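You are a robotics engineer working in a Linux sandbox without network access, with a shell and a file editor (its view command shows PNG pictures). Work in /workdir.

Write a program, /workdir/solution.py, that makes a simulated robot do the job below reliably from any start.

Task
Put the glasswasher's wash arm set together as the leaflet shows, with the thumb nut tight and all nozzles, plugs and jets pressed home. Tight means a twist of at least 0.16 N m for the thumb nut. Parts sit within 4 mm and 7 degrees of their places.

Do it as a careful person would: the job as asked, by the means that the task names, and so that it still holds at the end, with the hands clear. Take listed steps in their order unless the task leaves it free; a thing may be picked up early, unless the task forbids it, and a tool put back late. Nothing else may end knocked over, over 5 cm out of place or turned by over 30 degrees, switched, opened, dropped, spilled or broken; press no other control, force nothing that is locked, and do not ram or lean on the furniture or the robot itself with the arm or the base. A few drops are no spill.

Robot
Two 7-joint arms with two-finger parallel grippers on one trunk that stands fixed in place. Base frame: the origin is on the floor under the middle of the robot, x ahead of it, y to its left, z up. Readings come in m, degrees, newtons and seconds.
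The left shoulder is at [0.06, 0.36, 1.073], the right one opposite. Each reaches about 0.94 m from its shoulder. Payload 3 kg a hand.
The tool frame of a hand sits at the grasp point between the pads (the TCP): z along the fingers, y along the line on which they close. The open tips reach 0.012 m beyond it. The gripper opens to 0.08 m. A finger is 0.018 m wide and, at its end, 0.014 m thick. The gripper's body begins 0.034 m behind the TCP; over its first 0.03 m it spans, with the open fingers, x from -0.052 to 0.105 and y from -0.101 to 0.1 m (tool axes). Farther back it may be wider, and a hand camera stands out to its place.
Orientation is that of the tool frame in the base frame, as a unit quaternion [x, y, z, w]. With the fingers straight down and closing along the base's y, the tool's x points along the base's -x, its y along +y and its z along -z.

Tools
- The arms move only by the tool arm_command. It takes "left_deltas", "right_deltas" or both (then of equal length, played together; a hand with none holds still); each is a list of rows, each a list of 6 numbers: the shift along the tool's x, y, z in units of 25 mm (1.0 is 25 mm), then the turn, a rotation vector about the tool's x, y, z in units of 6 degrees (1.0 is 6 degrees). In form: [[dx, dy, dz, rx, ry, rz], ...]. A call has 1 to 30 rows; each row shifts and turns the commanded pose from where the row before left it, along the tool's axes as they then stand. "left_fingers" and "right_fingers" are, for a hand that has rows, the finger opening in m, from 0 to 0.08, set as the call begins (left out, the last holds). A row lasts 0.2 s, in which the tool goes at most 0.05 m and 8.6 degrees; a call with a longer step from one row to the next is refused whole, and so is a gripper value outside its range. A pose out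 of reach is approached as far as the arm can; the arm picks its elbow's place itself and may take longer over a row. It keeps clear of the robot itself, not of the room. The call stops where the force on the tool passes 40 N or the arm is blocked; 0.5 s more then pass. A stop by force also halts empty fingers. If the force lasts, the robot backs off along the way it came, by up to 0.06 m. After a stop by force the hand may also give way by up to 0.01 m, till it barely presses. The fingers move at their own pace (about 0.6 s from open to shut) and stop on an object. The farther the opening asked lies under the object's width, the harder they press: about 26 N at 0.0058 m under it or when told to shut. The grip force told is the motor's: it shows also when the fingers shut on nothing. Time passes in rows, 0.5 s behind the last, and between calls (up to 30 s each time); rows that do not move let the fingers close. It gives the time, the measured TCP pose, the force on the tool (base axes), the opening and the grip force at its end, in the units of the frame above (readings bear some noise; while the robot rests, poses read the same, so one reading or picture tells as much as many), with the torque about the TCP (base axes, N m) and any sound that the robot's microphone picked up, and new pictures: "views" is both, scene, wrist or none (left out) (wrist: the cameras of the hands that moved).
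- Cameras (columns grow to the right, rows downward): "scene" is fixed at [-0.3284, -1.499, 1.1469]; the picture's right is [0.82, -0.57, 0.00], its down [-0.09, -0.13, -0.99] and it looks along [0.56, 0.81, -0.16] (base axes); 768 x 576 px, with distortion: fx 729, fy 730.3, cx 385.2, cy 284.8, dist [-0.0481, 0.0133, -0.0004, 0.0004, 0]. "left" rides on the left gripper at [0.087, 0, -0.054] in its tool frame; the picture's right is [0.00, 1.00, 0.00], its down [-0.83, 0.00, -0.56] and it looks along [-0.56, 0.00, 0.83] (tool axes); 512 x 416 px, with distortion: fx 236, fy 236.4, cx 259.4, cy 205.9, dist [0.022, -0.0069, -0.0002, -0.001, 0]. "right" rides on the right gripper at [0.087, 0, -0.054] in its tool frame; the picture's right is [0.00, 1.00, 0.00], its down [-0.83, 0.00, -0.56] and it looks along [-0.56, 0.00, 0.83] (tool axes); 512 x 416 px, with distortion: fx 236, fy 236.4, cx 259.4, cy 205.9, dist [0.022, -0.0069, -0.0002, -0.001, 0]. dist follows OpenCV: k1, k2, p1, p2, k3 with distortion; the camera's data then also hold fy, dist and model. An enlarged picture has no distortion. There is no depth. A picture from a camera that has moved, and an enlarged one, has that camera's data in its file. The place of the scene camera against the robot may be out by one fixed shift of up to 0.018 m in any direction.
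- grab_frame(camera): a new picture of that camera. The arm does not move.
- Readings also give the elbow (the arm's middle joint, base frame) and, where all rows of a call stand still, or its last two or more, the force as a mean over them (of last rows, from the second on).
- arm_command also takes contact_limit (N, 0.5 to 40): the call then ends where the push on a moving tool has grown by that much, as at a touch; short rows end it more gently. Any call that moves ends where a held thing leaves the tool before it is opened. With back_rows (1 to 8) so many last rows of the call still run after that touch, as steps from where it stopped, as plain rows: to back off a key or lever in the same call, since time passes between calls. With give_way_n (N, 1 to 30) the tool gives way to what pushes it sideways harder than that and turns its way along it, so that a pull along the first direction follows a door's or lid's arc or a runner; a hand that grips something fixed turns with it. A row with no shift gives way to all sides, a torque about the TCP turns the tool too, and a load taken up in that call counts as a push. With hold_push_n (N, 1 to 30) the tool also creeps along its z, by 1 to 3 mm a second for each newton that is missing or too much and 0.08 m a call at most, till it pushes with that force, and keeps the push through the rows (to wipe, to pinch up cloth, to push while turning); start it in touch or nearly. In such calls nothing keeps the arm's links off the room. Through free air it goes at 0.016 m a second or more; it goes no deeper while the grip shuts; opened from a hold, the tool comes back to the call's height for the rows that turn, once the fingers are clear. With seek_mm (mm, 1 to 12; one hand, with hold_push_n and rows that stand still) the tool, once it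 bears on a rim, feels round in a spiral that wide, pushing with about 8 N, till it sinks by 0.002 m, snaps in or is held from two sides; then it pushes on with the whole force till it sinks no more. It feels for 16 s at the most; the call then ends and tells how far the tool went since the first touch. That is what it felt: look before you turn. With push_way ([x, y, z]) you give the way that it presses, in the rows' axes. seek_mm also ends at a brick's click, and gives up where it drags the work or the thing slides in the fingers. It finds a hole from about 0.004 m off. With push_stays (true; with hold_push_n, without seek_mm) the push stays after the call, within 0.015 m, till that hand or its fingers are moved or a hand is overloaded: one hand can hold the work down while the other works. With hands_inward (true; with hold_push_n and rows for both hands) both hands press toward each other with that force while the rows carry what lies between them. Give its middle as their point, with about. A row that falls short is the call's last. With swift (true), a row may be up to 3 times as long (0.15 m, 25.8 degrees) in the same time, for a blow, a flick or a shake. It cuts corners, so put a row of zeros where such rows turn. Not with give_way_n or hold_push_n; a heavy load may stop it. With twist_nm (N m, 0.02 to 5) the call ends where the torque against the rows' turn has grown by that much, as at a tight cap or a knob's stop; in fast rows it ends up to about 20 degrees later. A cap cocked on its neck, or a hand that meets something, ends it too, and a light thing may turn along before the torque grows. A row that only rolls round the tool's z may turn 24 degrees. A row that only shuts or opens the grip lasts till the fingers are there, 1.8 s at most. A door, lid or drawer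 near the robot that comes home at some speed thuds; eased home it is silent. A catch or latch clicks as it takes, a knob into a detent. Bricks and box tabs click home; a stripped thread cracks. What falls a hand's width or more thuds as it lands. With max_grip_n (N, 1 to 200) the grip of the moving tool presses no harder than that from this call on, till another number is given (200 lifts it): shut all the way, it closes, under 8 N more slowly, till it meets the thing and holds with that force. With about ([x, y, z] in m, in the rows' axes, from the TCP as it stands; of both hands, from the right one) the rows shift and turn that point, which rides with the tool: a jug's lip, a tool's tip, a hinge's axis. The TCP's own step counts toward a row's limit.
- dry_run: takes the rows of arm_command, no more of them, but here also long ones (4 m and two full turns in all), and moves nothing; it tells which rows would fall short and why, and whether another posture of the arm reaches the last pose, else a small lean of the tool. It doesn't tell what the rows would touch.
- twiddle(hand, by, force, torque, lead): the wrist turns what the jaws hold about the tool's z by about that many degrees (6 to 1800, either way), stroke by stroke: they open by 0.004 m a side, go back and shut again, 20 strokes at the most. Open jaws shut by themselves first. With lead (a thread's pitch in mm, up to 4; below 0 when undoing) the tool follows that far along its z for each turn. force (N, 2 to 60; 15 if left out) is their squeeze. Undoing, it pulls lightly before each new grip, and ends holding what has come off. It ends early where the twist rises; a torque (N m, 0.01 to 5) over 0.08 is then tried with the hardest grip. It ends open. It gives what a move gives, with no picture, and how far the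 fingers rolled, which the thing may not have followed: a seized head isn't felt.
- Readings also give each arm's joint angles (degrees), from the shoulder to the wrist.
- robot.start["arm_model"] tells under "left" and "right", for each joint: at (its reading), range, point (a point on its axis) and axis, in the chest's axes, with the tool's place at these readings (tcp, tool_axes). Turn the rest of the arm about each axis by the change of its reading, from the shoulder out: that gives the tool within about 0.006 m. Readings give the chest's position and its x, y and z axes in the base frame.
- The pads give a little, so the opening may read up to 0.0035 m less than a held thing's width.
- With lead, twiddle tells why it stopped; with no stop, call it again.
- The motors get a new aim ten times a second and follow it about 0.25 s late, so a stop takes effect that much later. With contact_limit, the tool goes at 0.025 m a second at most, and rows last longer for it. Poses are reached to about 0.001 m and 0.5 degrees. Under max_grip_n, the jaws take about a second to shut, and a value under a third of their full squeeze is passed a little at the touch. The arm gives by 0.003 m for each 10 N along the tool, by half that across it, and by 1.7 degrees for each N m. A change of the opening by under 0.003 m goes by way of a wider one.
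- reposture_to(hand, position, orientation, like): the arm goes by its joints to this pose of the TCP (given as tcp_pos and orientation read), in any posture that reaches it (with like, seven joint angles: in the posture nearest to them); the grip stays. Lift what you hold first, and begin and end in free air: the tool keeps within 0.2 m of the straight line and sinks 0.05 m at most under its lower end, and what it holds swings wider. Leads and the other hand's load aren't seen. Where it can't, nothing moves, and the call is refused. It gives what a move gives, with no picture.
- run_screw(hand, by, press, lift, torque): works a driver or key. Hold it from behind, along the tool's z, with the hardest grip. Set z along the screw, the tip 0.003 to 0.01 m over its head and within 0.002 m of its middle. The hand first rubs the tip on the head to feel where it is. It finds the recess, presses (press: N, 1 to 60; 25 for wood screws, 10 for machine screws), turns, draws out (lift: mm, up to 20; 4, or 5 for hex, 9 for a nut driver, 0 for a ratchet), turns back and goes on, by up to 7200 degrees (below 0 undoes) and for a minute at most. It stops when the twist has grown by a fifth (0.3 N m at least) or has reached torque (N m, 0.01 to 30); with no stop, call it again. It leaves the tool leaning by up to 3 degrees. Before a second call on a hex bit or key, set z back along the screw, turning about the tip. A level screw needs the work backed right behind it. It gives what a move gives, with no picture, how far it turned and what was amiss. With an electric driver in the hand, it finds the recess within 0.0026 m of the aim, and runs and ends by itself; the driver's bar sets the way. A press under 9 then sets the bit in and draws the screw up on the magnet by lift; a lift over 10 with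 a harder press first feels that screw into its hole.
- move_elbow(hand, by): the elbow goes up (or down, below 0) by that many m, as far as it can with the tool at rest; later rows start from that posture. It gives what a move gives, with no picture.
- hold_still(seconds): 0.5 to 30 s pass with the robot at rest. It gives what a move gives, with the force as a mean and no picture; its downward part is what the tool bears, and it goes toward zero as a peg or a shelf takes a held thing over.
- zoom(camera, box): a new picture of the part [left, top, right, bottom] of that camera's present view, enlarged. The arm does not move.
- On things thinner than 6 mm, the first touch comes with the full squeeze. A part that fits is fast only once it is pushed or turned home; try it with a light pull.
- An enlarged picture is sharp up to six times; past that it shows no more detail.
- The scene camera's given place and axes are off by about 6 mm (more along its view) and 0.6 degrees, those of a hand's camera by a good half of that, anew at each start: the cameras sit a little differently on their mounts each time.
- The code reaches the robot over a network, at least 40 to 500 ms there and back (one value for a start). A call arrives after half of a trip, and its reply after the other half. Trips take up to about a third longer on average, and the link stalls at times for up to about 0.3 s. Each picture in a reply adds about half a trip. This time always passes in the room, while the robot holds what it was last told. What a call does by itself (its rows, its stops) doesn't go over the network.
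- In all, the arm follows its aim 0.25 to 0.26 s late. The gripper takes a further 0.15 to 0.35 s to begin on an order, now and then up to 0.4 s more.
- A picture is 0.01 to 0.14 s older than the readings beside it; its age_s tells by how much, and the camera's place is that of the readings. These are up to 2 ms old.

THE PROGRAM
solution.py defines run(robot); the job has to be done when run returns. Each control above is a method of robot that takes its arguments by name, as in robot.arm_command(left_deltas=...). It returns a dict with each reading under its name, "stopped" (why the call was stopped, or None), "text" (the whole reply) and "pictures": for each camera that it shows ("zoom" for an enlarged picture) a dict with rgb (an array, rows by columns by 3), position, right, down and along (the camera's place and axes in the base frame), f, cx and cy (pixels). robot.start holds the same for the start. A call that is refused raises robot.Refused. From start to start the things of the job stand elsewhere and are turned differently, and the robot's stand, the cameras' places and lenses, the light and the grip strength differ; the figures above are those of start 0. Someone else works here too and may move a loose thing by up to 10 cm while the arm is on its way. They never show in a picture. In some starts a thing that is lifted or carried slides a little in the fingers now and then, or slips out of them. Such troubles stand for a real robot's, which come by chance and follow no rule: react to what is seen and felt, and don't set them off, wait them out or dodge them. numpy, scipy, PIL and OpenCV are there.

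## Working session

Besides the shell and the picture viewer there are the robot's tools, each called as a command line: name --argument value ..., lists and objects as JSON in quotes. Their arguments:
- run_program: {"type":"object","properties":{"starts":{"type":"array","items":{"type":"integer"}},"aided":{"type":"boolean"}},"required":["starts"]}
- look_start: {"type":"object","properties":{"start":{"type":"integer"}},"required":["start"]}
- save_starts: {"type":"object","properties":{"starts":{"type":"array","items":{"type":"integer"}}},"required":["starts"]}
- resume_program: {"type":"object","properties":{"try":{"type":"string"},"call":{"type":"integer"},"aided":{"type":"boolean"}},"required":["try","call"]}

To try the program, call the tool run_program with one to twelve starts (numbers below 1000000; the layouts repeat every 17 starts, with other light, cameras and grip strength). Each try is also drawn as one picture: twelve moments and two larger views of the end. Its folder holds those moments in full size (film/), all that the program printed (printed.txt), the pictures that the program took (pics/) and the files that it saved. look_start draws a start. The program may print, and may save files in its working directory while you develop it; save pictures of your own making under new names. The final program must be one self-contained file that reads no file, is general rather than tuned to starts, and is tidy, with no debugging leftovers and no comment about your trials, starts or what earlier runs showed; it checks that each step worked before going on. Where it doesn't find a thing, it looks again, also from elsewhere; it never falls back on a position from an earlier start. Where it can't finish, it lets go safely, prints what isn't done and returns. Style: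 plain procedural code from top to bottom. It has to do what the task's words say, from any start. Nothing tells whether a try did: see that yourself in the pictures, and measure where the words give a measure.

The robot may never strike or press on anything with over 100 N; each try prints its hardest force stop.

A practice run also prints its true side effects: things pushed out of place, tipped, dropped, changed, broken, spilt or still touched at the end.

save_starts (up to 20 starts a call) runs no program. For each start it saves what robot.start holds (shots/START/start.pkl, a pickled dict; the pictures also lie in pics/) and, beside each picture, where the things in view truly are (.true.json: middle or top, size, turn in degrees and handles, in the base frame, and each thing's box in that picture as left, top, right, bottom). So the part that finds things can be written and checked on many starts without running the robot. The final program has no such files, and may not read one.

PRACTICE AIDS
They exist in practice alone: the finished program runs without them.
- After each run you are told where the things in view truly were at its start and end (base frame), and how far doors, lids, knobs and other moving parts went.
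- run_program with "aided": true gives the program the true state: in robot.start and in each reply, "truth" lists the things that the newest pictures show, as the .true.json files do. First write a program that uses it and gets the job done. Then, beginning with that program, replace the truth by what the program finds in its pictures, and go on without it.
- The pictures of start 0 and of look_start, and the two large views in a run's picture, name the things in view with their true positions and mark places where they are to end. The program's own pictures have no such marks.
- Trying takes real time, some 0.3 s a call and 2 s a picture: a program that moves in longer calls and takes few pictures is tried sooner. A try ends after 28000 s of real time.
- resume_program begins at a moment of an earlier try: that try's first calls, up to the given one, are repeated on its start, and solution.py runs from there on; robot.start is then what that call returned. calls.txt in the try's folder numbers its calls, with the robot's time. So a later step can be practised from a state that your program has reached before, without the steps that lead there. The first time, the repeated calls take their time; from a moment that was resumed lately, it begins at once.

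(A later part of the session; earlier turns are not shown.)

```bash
    ease_down(hand, tool, (12, 6))
    move(hand, shifted(tool, -0.014 * UP), pace=2 * MM, contact_limit=3)
    peg["snapped"] = any(push_down(hand, newtons) for newtons in (12, 17))
    move(hand, shifted(tool, 0.05 * UP), pace=0.012)


def next_part(kind):
    """The loose part to take next: those that stand upright and near the hub come first."""
    if not loose(kind):
        raise Trouble(f"no loose {kind} is to be seen")
    hub = things_of("hub")[0]
    return min(loose(kind), key=lambda thing: distance(thing["place"], hub["place"]) + (attitude(thing["place"]) != "upright"))


def fetch(thing):
    """One move toward having this thing in hand: turning the arms out of the way, a closer look or taking it up."""
    if thing["kind"] in ARMS and abs(roll_of(thing["place"])) > 55 and not thing.get("inspected"):
        return inspect_side(thing)
    for direct in (True, False):
        (cost, hand, tool), spin = best_spin(lambda: best_grasp(thing, direct))
        if cost < (16 if direct else np.inf):
            return spin_arms(spin) if spin else take(hand, thing, tool)
    raise Trouble(f"the {thing['kind']} cannot be gripped where it is")


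def add_part(kind):
    """Gets the next part of this kind and fits it. One that cannot be fitted as it is held is laid down afresh."""
    for _ in range(14):
        hand = next((hand for hand in HANDS if load_of(hand)), None)
        if not any(hub.get("measured") for hub in things_of("hub")):
            measure_hub()
        elif hand is None:
            fetch(next_part(kind))
        elif load_of(hand)["kind"] != kind:
            put_down(hand)
        else:
            (cost, base, seat), spin = best_spin(lambda: best_seat(hand, load_of(hand), obstacles()))
            if not np.isfinite(cost):
                put_down(hand)
            elif spin:
                spin_arms(spin)
            else:
                return (insert if kind in PEGS else start_nut if kind == "nut" else slide_on)(hand, base, seat)
    raise Trouble(f"the {kind} could not be brought to its place")


def persist(step, *arguments):
    """Does a step. After a trouble it looks the bench over and has another go."""
    for attempt in range(6):
        try:
            if attempt:
                survey()
            return step(*arguments)
        except (Trouble, rig["robot"].Refused) as trouble:
            print(f"Trouble: {trouble}.")
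    raise Trouble("too many attempts have failed")


def assemble():
    for kind, _ in STACK:
        persist(add_part, kind)
    persist(tighten_nut)
    for kind in PEGS:
        for _ in range(COUNTS[kind]):
            persist(add_part, kind)
            for peg in mounted(kind):
                if not peg.get("snapped"):
                    persist(press_home, peg)


def run(robot):
    rig.update(robot=robot, reading=robot.start, correction={}, lens={}, mount={}, white={})
    call("hold_still", seconds=0.5)
    rig["aim"] = {hand: tcp(hand) for hand in HANDS}
    try:
        get_ready()
        assemble()
        print("The wash arm set is together.")
    except Trouble as trouble:
        print(f"Not done: {trouble}.")
    for hand in HANDS:
        park(hand)
E
python3 - <<'E'
p='/workdir/src/50_room.py'; s=open(p).read()
s=s.replace('''TRAY_FLOOR = 4 * MM
''','''TRAY_FLOOR = 4 * MM
TRAY_RIM = 11 * MM
TRAY = make_shape(lines=[*[((-150, y, 11), (150, y, 11)) for y in (-135, 135)],
                         *[((x, -120, 11), (x, 120, 11)) for x in (-165, 165)]])
''')
s=s.replace('''def strain(hand, tool):
    """A cost for how awkward this pose is for the arm. It is infinite out of reach."""
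    twist = abs(heading(hand, tool) - bearing(tool[:3, 3] - shoulder(hand)) + 45 * SIDE[hand])
    length = stretch(hand, tool)
    if twist > 150 or length > 0.705:
        return np.inf
    return (abs(wrap(heading(hand, tool))) / 180) ** 2 + (twist / 150) ** 6 + (max(length - 0.66, 0) / 0.04) ** 2
''','''def twist(hand, tool):
    """How far the arm's last joint is from the middle of its range at this pose."""
    return heading(hand, tool) - bearing(tool[:3, 3] - shoulder(hand)) + 45 * SIDE[hand]


def strain(hand, tool):
    """A cost for how awkward this pose is for the arm. It is infinite out of reach."""
    turned, length = abs(twist(hand, tool)), stretch(hand, tool)
    if turned > 150 or length > 0.705:
        return np.inf
    return 0.5 * (turned / 150) ** 2 + (turned / 150) ** 6 + (max(length - 0.66, 0) / 0.04) ** 2
''')
s=s.replace('''    across = trays["left"][:3, 3] - trays["right"][:3, 3]
''','''    table = np.mean([tray[2, 3] for tray in trays.values()])
    trays = {side: pose([*tray[:2, 3], table], tray[:3, :3]) for side, tray in trays.items()}
    across = trays["left"][:3, 3] - trays["right"][:3, 3]
''').replace("table=station[2, 3])","table=table)")
open(p,'w').write(s)
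p='/workdir/src/10_base.py'; s=open(p).read()
s=s.replace("from scipy.spatial.transform","from scipy.spatial import KDTree\nfrom scipy.spatial.transform").replace("binary_fill_holes, percentile_filter","binary_fill_holes")
open(p,'w').write(s)
p='/workdir/src/60_find.py'; s=open(p).read(); open(p,'w').write(s.rstrip()+"\n\n\n")
E
which pyflakes pycodestyle; python3 -c "import pyflakes"; dev/mk.sh
```

```text
1805 solution.pywhich: no pyflakes in (/usr/local/sbin:/usr/local/bin:/usr/sbin:/usr/bin:/sbin:/bin)
which: no pycodestyle in (/usr/local/sbin:/usr/local/bin:/usr/sbin:/usr/bin:/sbin:/bin)
Traceback (most recent call last):
  File "<string>", line 1, in <module>
    import pyflakes
ModuleNotFoundError: No module named 'pyflakes'
```

```bash
cd /workdir && wc -l src/* dev/* && cat dev/mk.sh
```

```text
   100 src/10_base.py
   105 src/20_motion.py
    99 src/30_camera.py
    84 src/35_shapes.py
   181 src/40_fit.py
   214 src/50_room.py
   225 src/60_find.py
   161 src/65_survey.py
   201 src/70_plan.py
   191 src/80_handle.py
   244 src/85_mount.py
    15 dev/c1.py
    15 dev/cal.py
    39 dev/cal1.py
    46 dev/cal2.py
    29 dev/cal3.py
    40 dev/design.py
    20 dev/devlog.py
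    23 dev/e1.py
    32 dev/e2.py
    46 dev/e3.py
    23 dev/e4.py
   113 dev/e5.py
   106 dev/e6.py
   100 dev/e7.py
    27 dev/f1.py
    12 dev/f2.py
    56 dev/fing.py
     6 dev/kv.py
     3 dev/lg.sh
     9 dev/m1.py
    37 dev/m2.py
    19 dev/m3.py
    25 dev/m4.py
     2 dev/mk.sh
    20 dev/off.py
    13 dev/r1.py
    24 dev/r2.py
    11 dev/r3.py
     1 dev/seg.pkl
    19 dev/sheet.py
     7 dev/t.py
    56 dev/xlib.py
  2799 total
#!/bin/bash
cd /workdir; cat src/*.py $( [ -n "$1" ] && echo dev/devlog.py ) $( [ -n "$1" ] && [ "$1" != log ] && echo dev/$1.py ) > solution.py; python3 -m py_compile solution.py && wc -l solution.py
```

```bash
cd /workdir && cat src/10_base.py src/20_motion.py src/30_camera.py
```

```text
"""Puts the glasswasher's wash arm set together.

Lengths are metres and angles degrees. A pose is a 4 x 4 matrix in the base frame.
"""
import itertools

import cv2
import numpy as np
from scipy.ndimage import binary_fill_holes
from scipy.spatial import KDTree
from scipy.spatial.transform import Rotation

MM = 0.001
HANDS = ("left", "right")
SIDE = {"left": 1, "right": -1}
OTHER = {"left": "right", "right": "left"}
UP = np.array([0.0, 0.0, 1.0])
FINGERS_DOWN = np.diag([-1.0, 1.0, -1.0])

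# What is known of the robot and of the bench. run() fills both.
rig = {}
bench = {}


class Trouble(Exception):
    """A step did not work."""


def first(entry):
    return entry[0]


# ---------------------------------------------------------------- geometry

def unit(v):
    v = np.asarray(v, float)
    return v / max(np.linalg.norm(v), 1e-12)


def turn(axis, degrees):
    return Rotation.from_rotvec(unit(axis) * np.radians(degrees)).as_matrix()


def turn_between(a, b):
    """The least rotation that takes direction a to direction b."""
    axis = np.cross(a, b)
    if np.linalg.norm(axis) < 1e-9:
        axis = np.cross(a, [0.6, 0.64, 0.48])
    return turn(axis, angle_between(a, b))


def angle_between(a, b):
    return np.degrees(np.arccos(np.clip(unit(a) @ unit(b), -1, 1)))


def rotation_vector(rotation):
    return Rotation.from_matrix(rotation).as_rotvec(degrees=True)


def wrap(angle, period=360):
    return (angle + period / 2) % period - period / 2


def bearing(v):
    return np.degrees(np.arctan2(v[1], v[0]))


def level(yaw):
    """The level unit vector with this bearing."""
    return turn(UP, yaw)[:, 0]


def pose(position=(0, 0, 0), rotation=np.eye(3)):
    result = np.eye(4)
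    result[:3, :3] = rotation
    result[:3, 3] = position
    return result


def inverse(p):
    return pose(-p[:3, :3].T @ p[:3, 3], p[:3, :3].T)


def apply(p, points):
    return np.asarray(points, float) @ p[:3, :3].T + p[:3, 3]


def shifted(p, by):
    return pose(p[:3, 3] + by, p[:3, :3])


def distance(a, b):
    return np.linalg.norm(a[:3, 3] - b[:3, 3])


def hand_rotation(yaw=0, pitch=0, roll=0):
    """Fingers down. Yaw is the way the camera faces, and pitch lifts its gaze."""
    return turn(UP, yaw) @ FINGERS_DOWN @ turn([0, 1, 0], -pitch) @ turn([1, 0, 0], roll)


# ---------------------------------------------------------------- moving the arms

def call(control, **arguments):
    reply = getattr(rig["robot"], control)(**arguments)
    if control != "dry_run" and "left_tcp_pos" in reply:
        rig["reading"] = reply
    return reply


def tcp(hand):
    reading = rig["reading"]
    return pose(reading[hand + "_tcp_pos"], Rotation.from_quat(reading[hand + "_orientation"]).as_matrix())


def opening(hand):
    return rig["reading"][hand + "_grip_width"]


def force(hand):
    return np.array(rig["reading"][hand + "_ft_force"])


def shoulder(hand):
    return np.array(rig["reading"]["chest position"]) + [0.06, 0.36 * SIDE[hand], 0]


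def stretch(hand, goal):
    """How far the wrist is from the shoulder at this pose. The arm is straight at 0.72 m."""
    wrist = goal[:3, 3] - 0.207 * goal[:3, 2] - shoulder(hand)
    along = wrist @ goal[:3, 2]
    return np.hypot(along, np.linalg.norm(wrist - along * goal[:3, 2]) - 0.088)


def heading(hand, goal):
    """The hand's yaw, counted through the range of its last joint."""
    quaternion = Rotation.from_matrix(goal[:3, :3] @ FINGERS_DOWN).as_quat()
    middle = bearing(goal[:3, 3] - shoulder(hand)) - 45 * SIDE[hand]
    return middle + wrap(np.degrees(2 * np.arctan2(quaternion[2], quaternion[3])) - middle)


def line(hand, start, goal, pace=0.04, swing=8.0):
    """Poses along the straight way from start to goal, turning the way the wrist can."""
    yaws = [heading(hand, p) for p in (start, goal)]
    leans = [rotation_vector(turn(UP, -yaw) @ p[:3, :3] @ FINGERS_DOWN) for yaw, p in zip(yaws, (start, goal))]
    angle = np.hypot(yaws[1] - yaws[0], np.linalg.norm(leans[1] - leans[0]))
    count = int(np.ceil(max(distance(start, goal) / pace, angle / swing, 1)))
    poses = []
    for share in np.arange(1, count + 1) / count:
        lean = Rotation.from_rotvec(leans[0] + share * (leans[1] - leans[0]), degrees=True).as_matrix()
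        rotation = turn(UP, yaws[0] + share * (yaws[1] - yaws[0])) @ lean @ FINGERS_DOWN
        poses.append(pose(start[:3, 3] + share * (goal[:3, 3] - start[:3, 3]), rotation))
    return poses


def path(hand, start, goals, pace=0.04, swing=8.0):
    poses = [start]
    for goal in goals:
        poses += line(hand, poses[-1], goal, pace, swing)
    return poses


def rows_of(poses):
    steps = [inverse(a) @ b for a, b in zip(poses, poses[1:])]
    return [[*map(float, s[:3, 3] / 0.025), *map(float, rotation_vector(s[:3, :3]) / 6)] for s in steps]


def move(hand, *goals, pace=0.04, swing=8.0, rest=0, fingers=None, **options):
    """Moves the hand in straight lines through the goals. Returns why it stopped early, or None."""
    poses = path(hand, rig["aim"][hand], goals, pace, swing)
    rows = rows_of(poses + [poses[-1]] * rest)
    if fingers is not None:
        options[hand + "_fingers"] = float(np.clip(fingers, 0, 0.08))
    stopped = None
    while rows and not stopped:
        reply = call("arm_command", **{hand + "_deltas": rows[:30]}, **options)
        stopped = reply["stopped"] or ("out of reach" if "out of reach" in reply["text"] else None)
        rows = rows[30:]
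    strayed = distance(tcp(hand), poses[-1]) > 6 * MM
    rig["aim"][hand] = tcp(hand) if stopped or strayed or "hold_push_n" in options else poses[-1]
    return stopped


def ease_down(hand, goal, lifts=(12, 8, 4, 0)):
    """Comes down on the goal in steps (mm above it). Each makes up for half the error that friction left in the last."""
    for lift in lifts:
        stopped = move(hand, shifted(goal, lift * MM * UP), rest=1)
        if stopped:
            raise Trouble(f"the {hand} hand was stopped on its way down ({stopped})")
        aim, here = rig["aim"][hand], tcp(hand)
        error = np.concatenate([(here - aim)[:3, 3] * [1, 1, 0], rotation_vector(here[:3, :3] @ aim[:3, :3].T)])
        rig["aim"][hand] = nudged(aim, error / 2, np.eye(3))


def push_down(hand, newtons):
    """Presses straight down for a moment. Tells whether something snapped in."""
    way = [float(v) for v in -tcp(hand)[2, :3]]
    move(hand, rig["aim"][hand], rest=8, hold_push_n=newtons, push_way=way)
    return "snap" in str(rig["reading"].get("heard"))


def set_fingers(hand, width, **options):
    move(hand, rig["aim"][hand], fingers=width, **options)
    return opening(hand)


# ---------------------------------------------------------------- cameras

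def given_pose(picture):
    axes = np.column_stack([picture["right"], picture["down"], picture["along"]])
    return pose(picture["position"], Rotation.from_matrix(axes).as_matrix())


def view_of(hand, picture):
    """A picture with its camera's corrected pose and the pose of the hand that took it."""
    given = given_pose(picture)
    rgb = np.ascontiguousarray(picture["rgb"])
    f, middle = picture["f"], np.array([picture["cx"], picture["cy"]])
    if "dist" in picture:
        lens = np.array([[f, 0, middle[0]], [0, picture["fy"], middle[1]], [0, 0, 1]])
        plain = np.array([[f, 0, middle[0]], [0, f, middle[1]], [0, 0, 1]])
        rgb = cv2.undistort(rgb, lens, np.array(picture["dist"], float), None, plain)
    return {"hand": hand, "rgb": rgb, "f": f, "middle": middle, "given": given, "opening": opening(hand),
            "camera": given @ rig["correction"][hand], "tool": given @ inverse(rig["mount"][hand])}


def camera_at(hand, tool):
    return tool @ rig["mount"][hand] @ rig["correction"][hand]


def project(view, points):
    local = apply(inverse(view["camera"]), points)
    return local[..., :2] / np.maximum(local[..., 2:], 0.01) * view["f"] + view["middle"]


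def rays(view, pixels):
    flat = (np.asarray(pixels, float) - view["middle"]) / view["f"]
    return np.concatenate([flat, np.ones_like(flat[..., :1])], axis=-1) @ view["camera"][:3, :3].T


def at_height(view, pixels, z):
    origin, ray = view["camera"][:3, 3], rays(view, pixels)
    return origin + ray * ((z - origin[2]) / np.minimum(ray[..., 2:], -1e-3))


def look(hand, points, margin=0.01):
    """An enlarged picture that takes in these points and a margin round them."""
    lens = rig["lens"][hand]
    size = np.array(lens["rgb"].shape[1::-1], float)
    local = apply(inverse(camera_at(hand, tcp(hand))), np.reshape(points, (-1, 3)))
    depth = np.maximum(local[:, 2:], 0.03)
    pixels = local[:, :2] / depth * lens["f"] + [lens["cx"], lens["cy"]]
    spare = margin / depth * lens["f"]
    low = np.clip((pixels - spare).min(axis=0), 0, size)
    high = np.clip((pixels + spare).max(axis=0), 0, size)
    half = size * np.clip(((high - low) / size).max(), 1 / 6, 1) / 2
    middle = np.clip((low + high) / 2, half, size - half)
    box = [int(round(v)) for v in (*(middle - half), *(middle + half))]
    return view_of(hand, call("zoom", camera=hand, box=box)["pictures"]["zoom"])


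def look_over(hand):
    """The part of the camera's field that the fingers leave free, pieced together from enlargements."""
    lens = rig["lens"][hand]
    height, width = lens["rgb"].shape[:2]
    across, down = int(0.42 * width), int(0.42 * height)
    tiles = []
    for left, top in itertools.product((width // 2 - across + 2, width // 2 - 2), (0, down - 4)):
        box = [left, top, left + across, top + down]
        tiles.append(view_of(hand, call("zoom", camera=hand, box=box)["pictures"]["zoom"]))
    whole = dict(tiles[0], rgb=np.zeros((int(1.95 * height), int(1.96 * width), 3), np.float32))
    for tile in tiles:
        scale = whole["f"] / tile["f"]
        placing = np.column_stack([scale * np.eye(2), whole["middle"] - scale * tile["middle"]])
        size = whole["rgb"].shape[1::-1]
        piece = cv2.warpAffine(tile["rgb"], placing, size, borderMode=cv2.BORDER_REPLICATE).astype(np.float32)
        covered = cv2.warpAffine(np.ones(tile["rgb"].shape[:2], np.uint8), placing, size, flags=cv2.INTER_NEAREST) > 0
        shared = covered & (whole["rgb"].min(axis=-1) > 10)
        gain = np.median(whole["rgb"][shared] / (piece[shared] + 0.5)) if shared.any() else 1
        whole["rgb"][covered] = gain * piece[covered]
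    return whole


def look_wide(hand):
    return view_of(hand, call("grab_frame", camera=hand)["pictures"][hand])


def calibrate(hand):
    """Finds the camera's colour cast, and how it really sits on the hand from the way it sees the open fingers."""
    lens = rig["lens"][hand] = call("grab_frame", camera=hand)["pictures"][hand]
    mount = rig["mount"][hand] = inverse(tcp(hand)) @ given_pose(lens)
    rig["correction"][hand] = np.eye(4)
    colours = np.float32(lens["rgb"]).reshape(-1, 3)
    greys = colours[(colours.max(axis=1) < 250) & (colours.min(axis=1) > np.maximum(0.7 * colours.max(axis=1), 40))]
    rig["white"][hand] = np.median(greys.mean(axis=1, keepdims=True) / greys, axis=0)
    fingers = dict(fingers_shape(opening(hand)), boxes=[])
    views = []
    for edges in np.split(fingers["lines"], 2):
        view = look(hand, apply(tcp(hand), edges), 10 * MM)
        views.append({"rgb": view["rgb"], "f": view["f"], "middle": view["middle"], "camera": mount})
    seen, support = fit(fingers, np.eye(4), views, (9, 9, 16), 0.5, mount[:3, :3])
    rig["correction"][hand] = inverse(seen @ mount) @ mount
    return support > 0.6
```

```bash
cd /workdir && cat src/35_shapes.py src/40_fit.py
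```

```text
# ---------------------------------------------------------------- the shapes of things (mm)

FAINT = 0.005


def make_shape(profile=(), rims=(), lines=(), boxes=(), holes=()):
    """A shape in its own frame: z is up and the origin is in the middle of its underside.

    profile: (radius, z) of a turned body; boxes: (low corner, high corner); holes: (x, radius, floor z).
    Its visible edges are the profile's outline, rims (x, radius, z) and lines (one end, other end).
    """
    parts = {"profile": profile, "rims": rims, "lines": lines, "boxes": boxes, "holes": holes}
    return {name: np.array(value, float) * MM for name, value in parts.items()}


def on_both_fingers(points, width):
    one = np.array(points) + [0, width / 2 / MM, 0]
    return np.concatenate([one, one * [1, -1, 1]])


def finger_blocks(width):
    """Boxes round the two fingers (tool frame) when they are this far apart."""
    blocks = [[(-9.5, -1, -7.5), (9.5, 15, 12)], [(-10.5, 8, -15), (10.5, 21, -7)], [(-11, 11, -34), (11, 27, -15)]]
    return np.sort(on_both_fingers(blocks, width), axis=1)


def fingers_shape(width):
    """The two fingers, with the edges of theirs that the hand's camera sees."""
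    edges = [[(6.50, -1.26, 10.59), (6.51, 8.06, 10.84)], [(9.11, 9.41, 6.17), (9.11, 9.47, -6.02)],
             [(8.55, 8.00, -6.87), (-8.55, 7.99, -6.90)], [(-9.30, 7.59, -6.10), (-9.30, 0.50, -5.91)],
             [(-8.86, 0.22, -5.83), (-8.64, 0.05, -0.27)], [(-8.92, 8.41, -7.32), (-10.05, 16.38, -21.19)],
             [(9.05, 16.10, -7.34), (10.42, 23.65, -20.71)]]
    return make_shape(lines=on_both_fingers(edges, width), boxes=finger_blocks(width))


def turned_shape(profile, rims, bore=None):
    return make_shape(profile, [(0, radius, z) for radius, z in rims], holes=[(0, bore, -1)] if bore else ())


def peg_shape(stem, shoulder, head, crown, height, dot=None):
    """A head on a stem, given by their radii and the heights where the head begins and ends."""
    profile = [(stem - 1.2, 0), (stem, 1.2), (stem, shoulder), (head, shoulder + 0.01), (head, height - 3), (crown, height)]
    return turned_shape(profile, profile[:2] + profile[3:] + ([(dot, height)] if dot else []))


def bar_shape(length, width, height, holes, saddle=False):
    """An arm along x. Its holes are (distance from the middle, radius) on either side of the bore."""
    low, high = (-length / 2, -width / 2, 0), (length / 2, width / 2, height)
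    corners = [np.where(choice, high, low) for choice in itertools.product((0, 1), repeat=3)]
    lines = [(corners[i], corners[i + k]) for i in range(8) for k in (1, 2, 4) if not i & k]
    boxes = [(low, high)]
    for side in (-1, 1) if saddle else ():
        cheek = [(11.7 * side, 16.01), (11.7 * side, 22.7), (15.8 * side, 27.2), (16.4 * side, 27.2), (16.4 * side, 16.01)]
        lines += [((x, -12, z), (x, 12, z)) for x, z in cheek[:2] + cheek[3:]]
        lines += [((a[0], y, a[1]), (b[0], y, b[1])) for y in (-12, 12) for a, b in zip(cheek, cheek[1:])]
        boxes += [np.sort([(inner * side, -12, 16), (16.4 * side, 12, top)], axis=0) for inner, top in ((11.7, 22.7), (14.8, 25.8))]
    holes = [(0, 7.4, -1)] + [(side * x, radius, 4) for side in (-1, 1) for x, radius in holes]
    return make_shape(rims=[(x, radius, height) for x, radius, _ in holes], lines=lines, boxes=boxes, holes=holes)


SHAPES = {
    "hub": turned_shape([(78, 0), (78, 3), (71.5, 12), (20.3, 12.01), (20.3, 30), (18, 34), (7, 34.01), (7, 79),
                         (5.7, 81), (3.7, 81.01), (3.7, 92.6), (2.95, 94)],
                        [(78, 3), (71.5, 12), (20.3, 12.02), (18, 34), (7, 34.02), (5.7, 81), (2.95, 94)]),
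    "strainer": turned_shape([(28.8, 0), (28.8, 20)], [(28.8, 0), (28.8, 20), (22.7, 20)], 20.6),
    "ring": turned_shape([(14.9, 0), (14.9, 8)], [(14.9, 0), (14.9, 8), (7.45, 7)], 7.45),
    "wash arm": bar_shape(292, 32, 16, [(40, 4.7), (69, 4.7), (98, 4.7), (130, 7.15)], saddle=True),
    "rinse arm": bar_shape(244, 21.6, 14, [(58, 3.8), (108, 3.8)]),
    "nut": turned_shape([(10.8, 0), (10.8, 16), (16.6, 16.01), (16.6, 25.8), (14.5, 28)],
                        [(10.8, 0), (16.6, 16.02), (16.6, 25.8), (14.5, 28)]),
    "nozzle": peg_shape(4.5, 10, 7.5, 5.7, 25, 2.95),
    "plug": peg_shape(6.9, 10, 11, 9.4, 23),
    "jet": peg_shape(3.5, 9, 6.1, 4.1, 23, 1.15),
}
COUNTS = {"hub": 1, "wash arm": 1, "rinse arm": 1, "strainer": 1, "nozzle": 6, "plug": 2, "jet": 4, "nut": 1, "ring": 2}
PEGS = ("nozzle", "plug", "jet")
ARMS = ("wash arm", "rinse arm")

# The leaflet: what goes on the spindle, with the height of its seat, and then which holes of which arm the pegs take.
STACK = (("strainer", 12), ("ring", 34), ("wash arm", 42), ("rinse arm", 58), ("ring", 72), ("nut", 81))
HOLES = {"nozzle": ("wash arm", (40, 69, 98)), "plug": ("wash arm", (130,)), "jet": ("rinse arm", (58, 108))}
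SPINDLE_TOP = 94 * MM


# ---------------------------------------------------------------- fitting a shape to the edges in pictures

def inside(shape, points, skin=0.0):
    """Which of these points, given in the shape's own frame, lie deeper than skin in its material."""
    x, y, z = np.moveaxis(points, -1, 0)
    result = np.zeros(x.shape, bool)
    if len(shape["profile"]):
        radii, heights = shape["profile"].T
        result |= np.hypot(x, y) < np.interp(z, heights, radii, left=0, right=0) - skin
    for low, high in shape["boxes"]:
        result |= ((points > low + skin) & (points < high - skin)).all(axis=-1)
    for along, radius, floor in shape["holes"]:
        result &= (np.hypot(x - along, y) > radius + skin) | (z < floor)
    return result


def outline(shape, eye, spacing):
    """Points and directions along a shape's edges as seen from the eye, in the shape's own frame."""
    lines = list(shape["lines"])
    for (r0, z0), (r1, z1) in zip(shape["profile"], shape["profile"][1:]):
        if z1 - z0 > 1.5 * MM:
            cosine = (r0 + (eye[2] - z0) * (r1 - r0) / (z1 - z0)) / max(np.hypot(*eye[:2]), 1e-6)
            for side in (-1, 1) if abs(cosine) < 1 else ():
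                way = level(bearing(eye) + side * np.degrees(np.arccos(cosine)))
                lines.append((r0 * way + z0 * UP, r1 * way + z1 * UP))
    points, ways = [], []
    for a, b in lines:
        count = int(np.clip(np.linalg.norm(b - a) / spacing, 2, 60))
        points.append(a + (np.arange(count)[:, None] + 0.5) / count * (b - a))
        ways.append(np.tile(unit(b - a), (count, 1)))
    for along, radius, z in shape["rims"]:
        count = int(np.clip(2 * np.pi * radius / spacing, 12, 120))
        angles = np.arange(count) * 2 * np.pi / count
        cos, sin = np.cos(angles), np.sin(angles)
        points.append(np.column_stack([along + radius * cos, radius * sin, np.full(count, z)]))
        ways.append(np.column_stack([-sin, cos, np.zeros(count)]))
    return np.vstack(points), np.vstack(ways)


def visible_edges(shape, place, view, blockers=()):
    """The points of a shape's edges that a view shows (base frame), with their normals in the picture."""
    eye = apply(inverse(place), view["camera"][:3, 3])
    points, ways = outline(shape, eye, 6 * np.linalg.norm(eye) / view["f"])
    steps = np.concatenate([[0.4, 0.8, 1.4, 2, 3], np.arange(4.5, 90, 3)])[:, None, None] * MM
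    sight = points + steps * (eye - points) / np.linalg.norm(eye - points, axis=1, keepdims=True)
    shown = ~inside(shape, sight, 0.05 * MM).any(axis=0)
    if "opening" in view:
        blockers = [*blockers, (fingers_shape(view["opening"]), view["tool"])]
    for other, other_place in blockers:
        shown &= ~inside(other, apply(inverse(other_place) @ place, sight)).any(axis=0)
    pixels = project(view, apply(place, points))
    shown &= ((pixels > 3) & (pixels < np.array(view["rgb"].shape[1::-1]) - 4)).all(axis=1)
    along = project(view, apply(place, points + 0.1 * MM * ways)) - pixels
    normals = along[:, ::-1] * [1, -1] / np.maximum(np.linalg.norm(along, axis=1, keepdims=True), 1e-9)
    return apply(place, points[shown]), normals[shown]


def sample(image, pixels):
    """Bilinear samples at an array (rows, columns, 2) of pixels."""
    return cv2.remap(image, pixels.astype(np.float32), None, cv2.INTER_LINEAR).reshape(*pixels.shape[:2], -1)


def smooth(view):
    if "smooth" not in view:
        view["smooth"] = cv2.GaussianBlur(view["rgb"].astype(np.float32), (0, 0), 0.9)
    return view["smooth"]


def edge_field(image):
    """The thin edges of an image as vectors at twice their angle, of a length up to one."""
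    gx, gy = (cv2.Sobel(image, cv2.CV_32F, *order, scale=1 / 8) for order in ((1, 0), (0, 1)))
    cos, sin = (gx * gx - gy * gy).mean(axis=-1), 2 * (gx * gy).mean(axis=-1)
    power = np.hypot(cos, sin) + 1e-9
    angle = np.arctan2(sin, cos) / 2
    grid = np.dstack(np.meshgrid(np.arange(image.shape[1]), np.arange(image.shape[0])))
    step = np.dstack([np.cos(angle), np.sin(angle)])
    ridge = (power >= sample(power, grid + step)[..., 0]) & (power > sample(power, grid - step)[..., 0])
    faint = (FAINT * (image.mean(axis=-1) + 40)) ** 2
    return np.dstack([cos, sin]) * (ridge * power / (power ** 2 + faint ** 2))[..., None]


def blurred_edges(view, blur):
    if "edges" not in view:
        view["edges"] = edge_field(view.get("tinted", smooth(view)))
    return cv2.GaussianBlur(view["edges"], (0, 0), blur) * np.float32(2.5 * blur)


def pixel_rates(view, points, pivot, axes):
    """How the points' pixels move with shifts along the axes (m) and turns about them (degrees)."""
    motions = [np.broadcast_to(axis, points.shape) for axis in axes.T]
    motions += [np.cross(axis, points - pivot) * np.pi / 180 for axis in axes.T]
    here = project(view, points)
    return np.stack([(project(view, points + 1e-5 * m) - here) / 1e-5 for m in motions], axis=-1)


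def nudged(place, change, axes):
    rotation = Rotation.from_rotvec(axes @ change[3:], degrees=True).as_matrix()
    return pose(place[:3, 3] + axes @ change[:3], rotation @ place[:3, :3])


def search(shape, place, views, spread, axes, blockers):
    """The best of many random poses within the spread, narrowed down over a few rounds."""
    parts = []
    for view in views:
        points, normals = visible_edges(shape, place, view, blockers)
        if len(points):
            every = len(points) // 150 + 1
            points, (nx, ny) = points[::every], normals[::every].T
            rates = pixel_rates(view, points, place[:3, 3], axes) * spread
            parts.append((view, project(view, points), rates, np.column_stack([nx * nx - ny * ny, 2 * nx * ny])))
    if not parts:
        return place
    sway = np.mean([np.sqrt((rates ** 2).mean(axis=(0, 1))) for _, _, rates, _ in parts], axis=0)
    random = np.random.default_rng(0)
    changes = random.uniform(-1, 1, (2000, 6))
    blur = 1.5
    while np.prod(np.maximum(sway / blur, 1)) > 600:
        blur *= 1.2
    while True:
        scores = 0
        for view, pixels, rates, doubled in parts:
            moved = pixels + np.einsum("pij,nj->npi", rates, changes)
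            scores = scores + (sample(blurred_edges(view, blur), moved) * doubled).sum(axis=(1, 2))
        best = changes[np.argsort(-scores)[:25]]
        if blur <= 1.5:
            return nudged(place, best[0] * spread, axes)
        jitter = random.normal(size=(30, 25, 6)) * np.minimum(0.6 * blur / np.maximum(sway, 1e-9), 0.3)
        changes = np.clip(np.vstack([best, (best + jitter).reshape(-1, 6)]), -1, 1)
        blur /= 1.6


def edges_near(view, pixels, normals, reach):
    """Offsets (pixels) and strengths (0 to 1) of the edges that cross each point's normal."""
    steps = np.arange(-reach - 2, reach + 3)
    across = pixels[:, None] + steps[None, :, None] * normals[:, None]
    along = (normals[:, ::-1] * [1, -1])[:, None]
    profile = sum(sample(smooth(view), across + shift * along) for shift in (-2, 0, 2)) / 3
    slope = np.sqrt(((profile[:, 2:] - profile[:, :-2]) ** 2).mean(axis=-1)) / 2
    before, here, after = slope[:, :-2], slope[:, 1:-1], slope[:, 2:]
    peak = (here > before) & (here >= after)
    offsets = steps[2:-2] + np.where(peak, (after - before) / np.maximum(4 * here - 2 * before - 2 * after, 1e-6), 0)
    faint = FAINT * (profile[:, 2:-2].mean(axis=-1) + 40)
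    return offsets, peak * here ** 4 / (here ** 4 + faint ** 4) * (here / slope.max(axis=1, keepdims=True).clip(1e-6)) ** 0.5


def refine(shape, place, views, spread, axes, blockers, anchor):
    """Draws the shape's edges onto the nearest edges in the views. Also gives the share that found one."""
    support = 0.0
    for width in (3.0, 2.0, 1.4, 1.0):
        found = []
        for view in views:
            points, normals = visible_edges(shape, place, view, blockers)
            if len(points):
                rates = np.einsum("pi,pij->pj", normals, pixel_rates(view, points, place[:3, 3], axes))
                found.append((rates * spread, *edges_near(view, project(view, points), normals, int(3 * width) + 1)))
        if sum(len(part[0]) for part in found) < 12:
            return place, 0.0
        rates, offsets, strengths = (np.concatenate(part) for part in zip(*found))
        drift = np.concatenate([axes.T @ (place[:3, 3] - anchor[:3, 3]),
                                axes.T @ rotation_vector(place[:3, :3] @ anchor[:3, :3].T)]) / spread
        change = np.zeros(6)
        for _ in range(6):
            match = strengths * np.exp(-0.5 * ((offsets - (rates @ change)[:, None]) / width) ** 2)
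            shares = match / (match.sum(axis=1, keepdims=True) + 0.1) / (3 * width) ** 2
            change = np.linalg.solve(rates.T * shares.sum(axis=1) @ rates + 4 * np.eye(6),
                                     rates.T @ (shares * offsets).sum(axis=1) - 4 * drift)
        place = nudged(place, change * spread, axes)
        support = (strengths * (np.abs(offsets - (rates @ change)[:, None]) < 1.5)).max(axis=1).mean()
    return place, float(support)


def fit(shape, place, views, shift, tilt, axes=np.eye(3), blockers=()):
    """The pose near place at which the shape best fits the views, and how well it does (0 to 1).

    shift (mm) and tilt (degrees) say how far it may be off along and about each of the axes.
    """
    spread = np.maximum(np.concatenate([np.broadcast_to(shift, 3) * MM, np.broadcast_to(tilt, 3)]), 1e-6)
    rough = search(shape, place, views, spread, axes, blockers)
    return refine(shape, rough, views, spread, axes, blockers, place)
```

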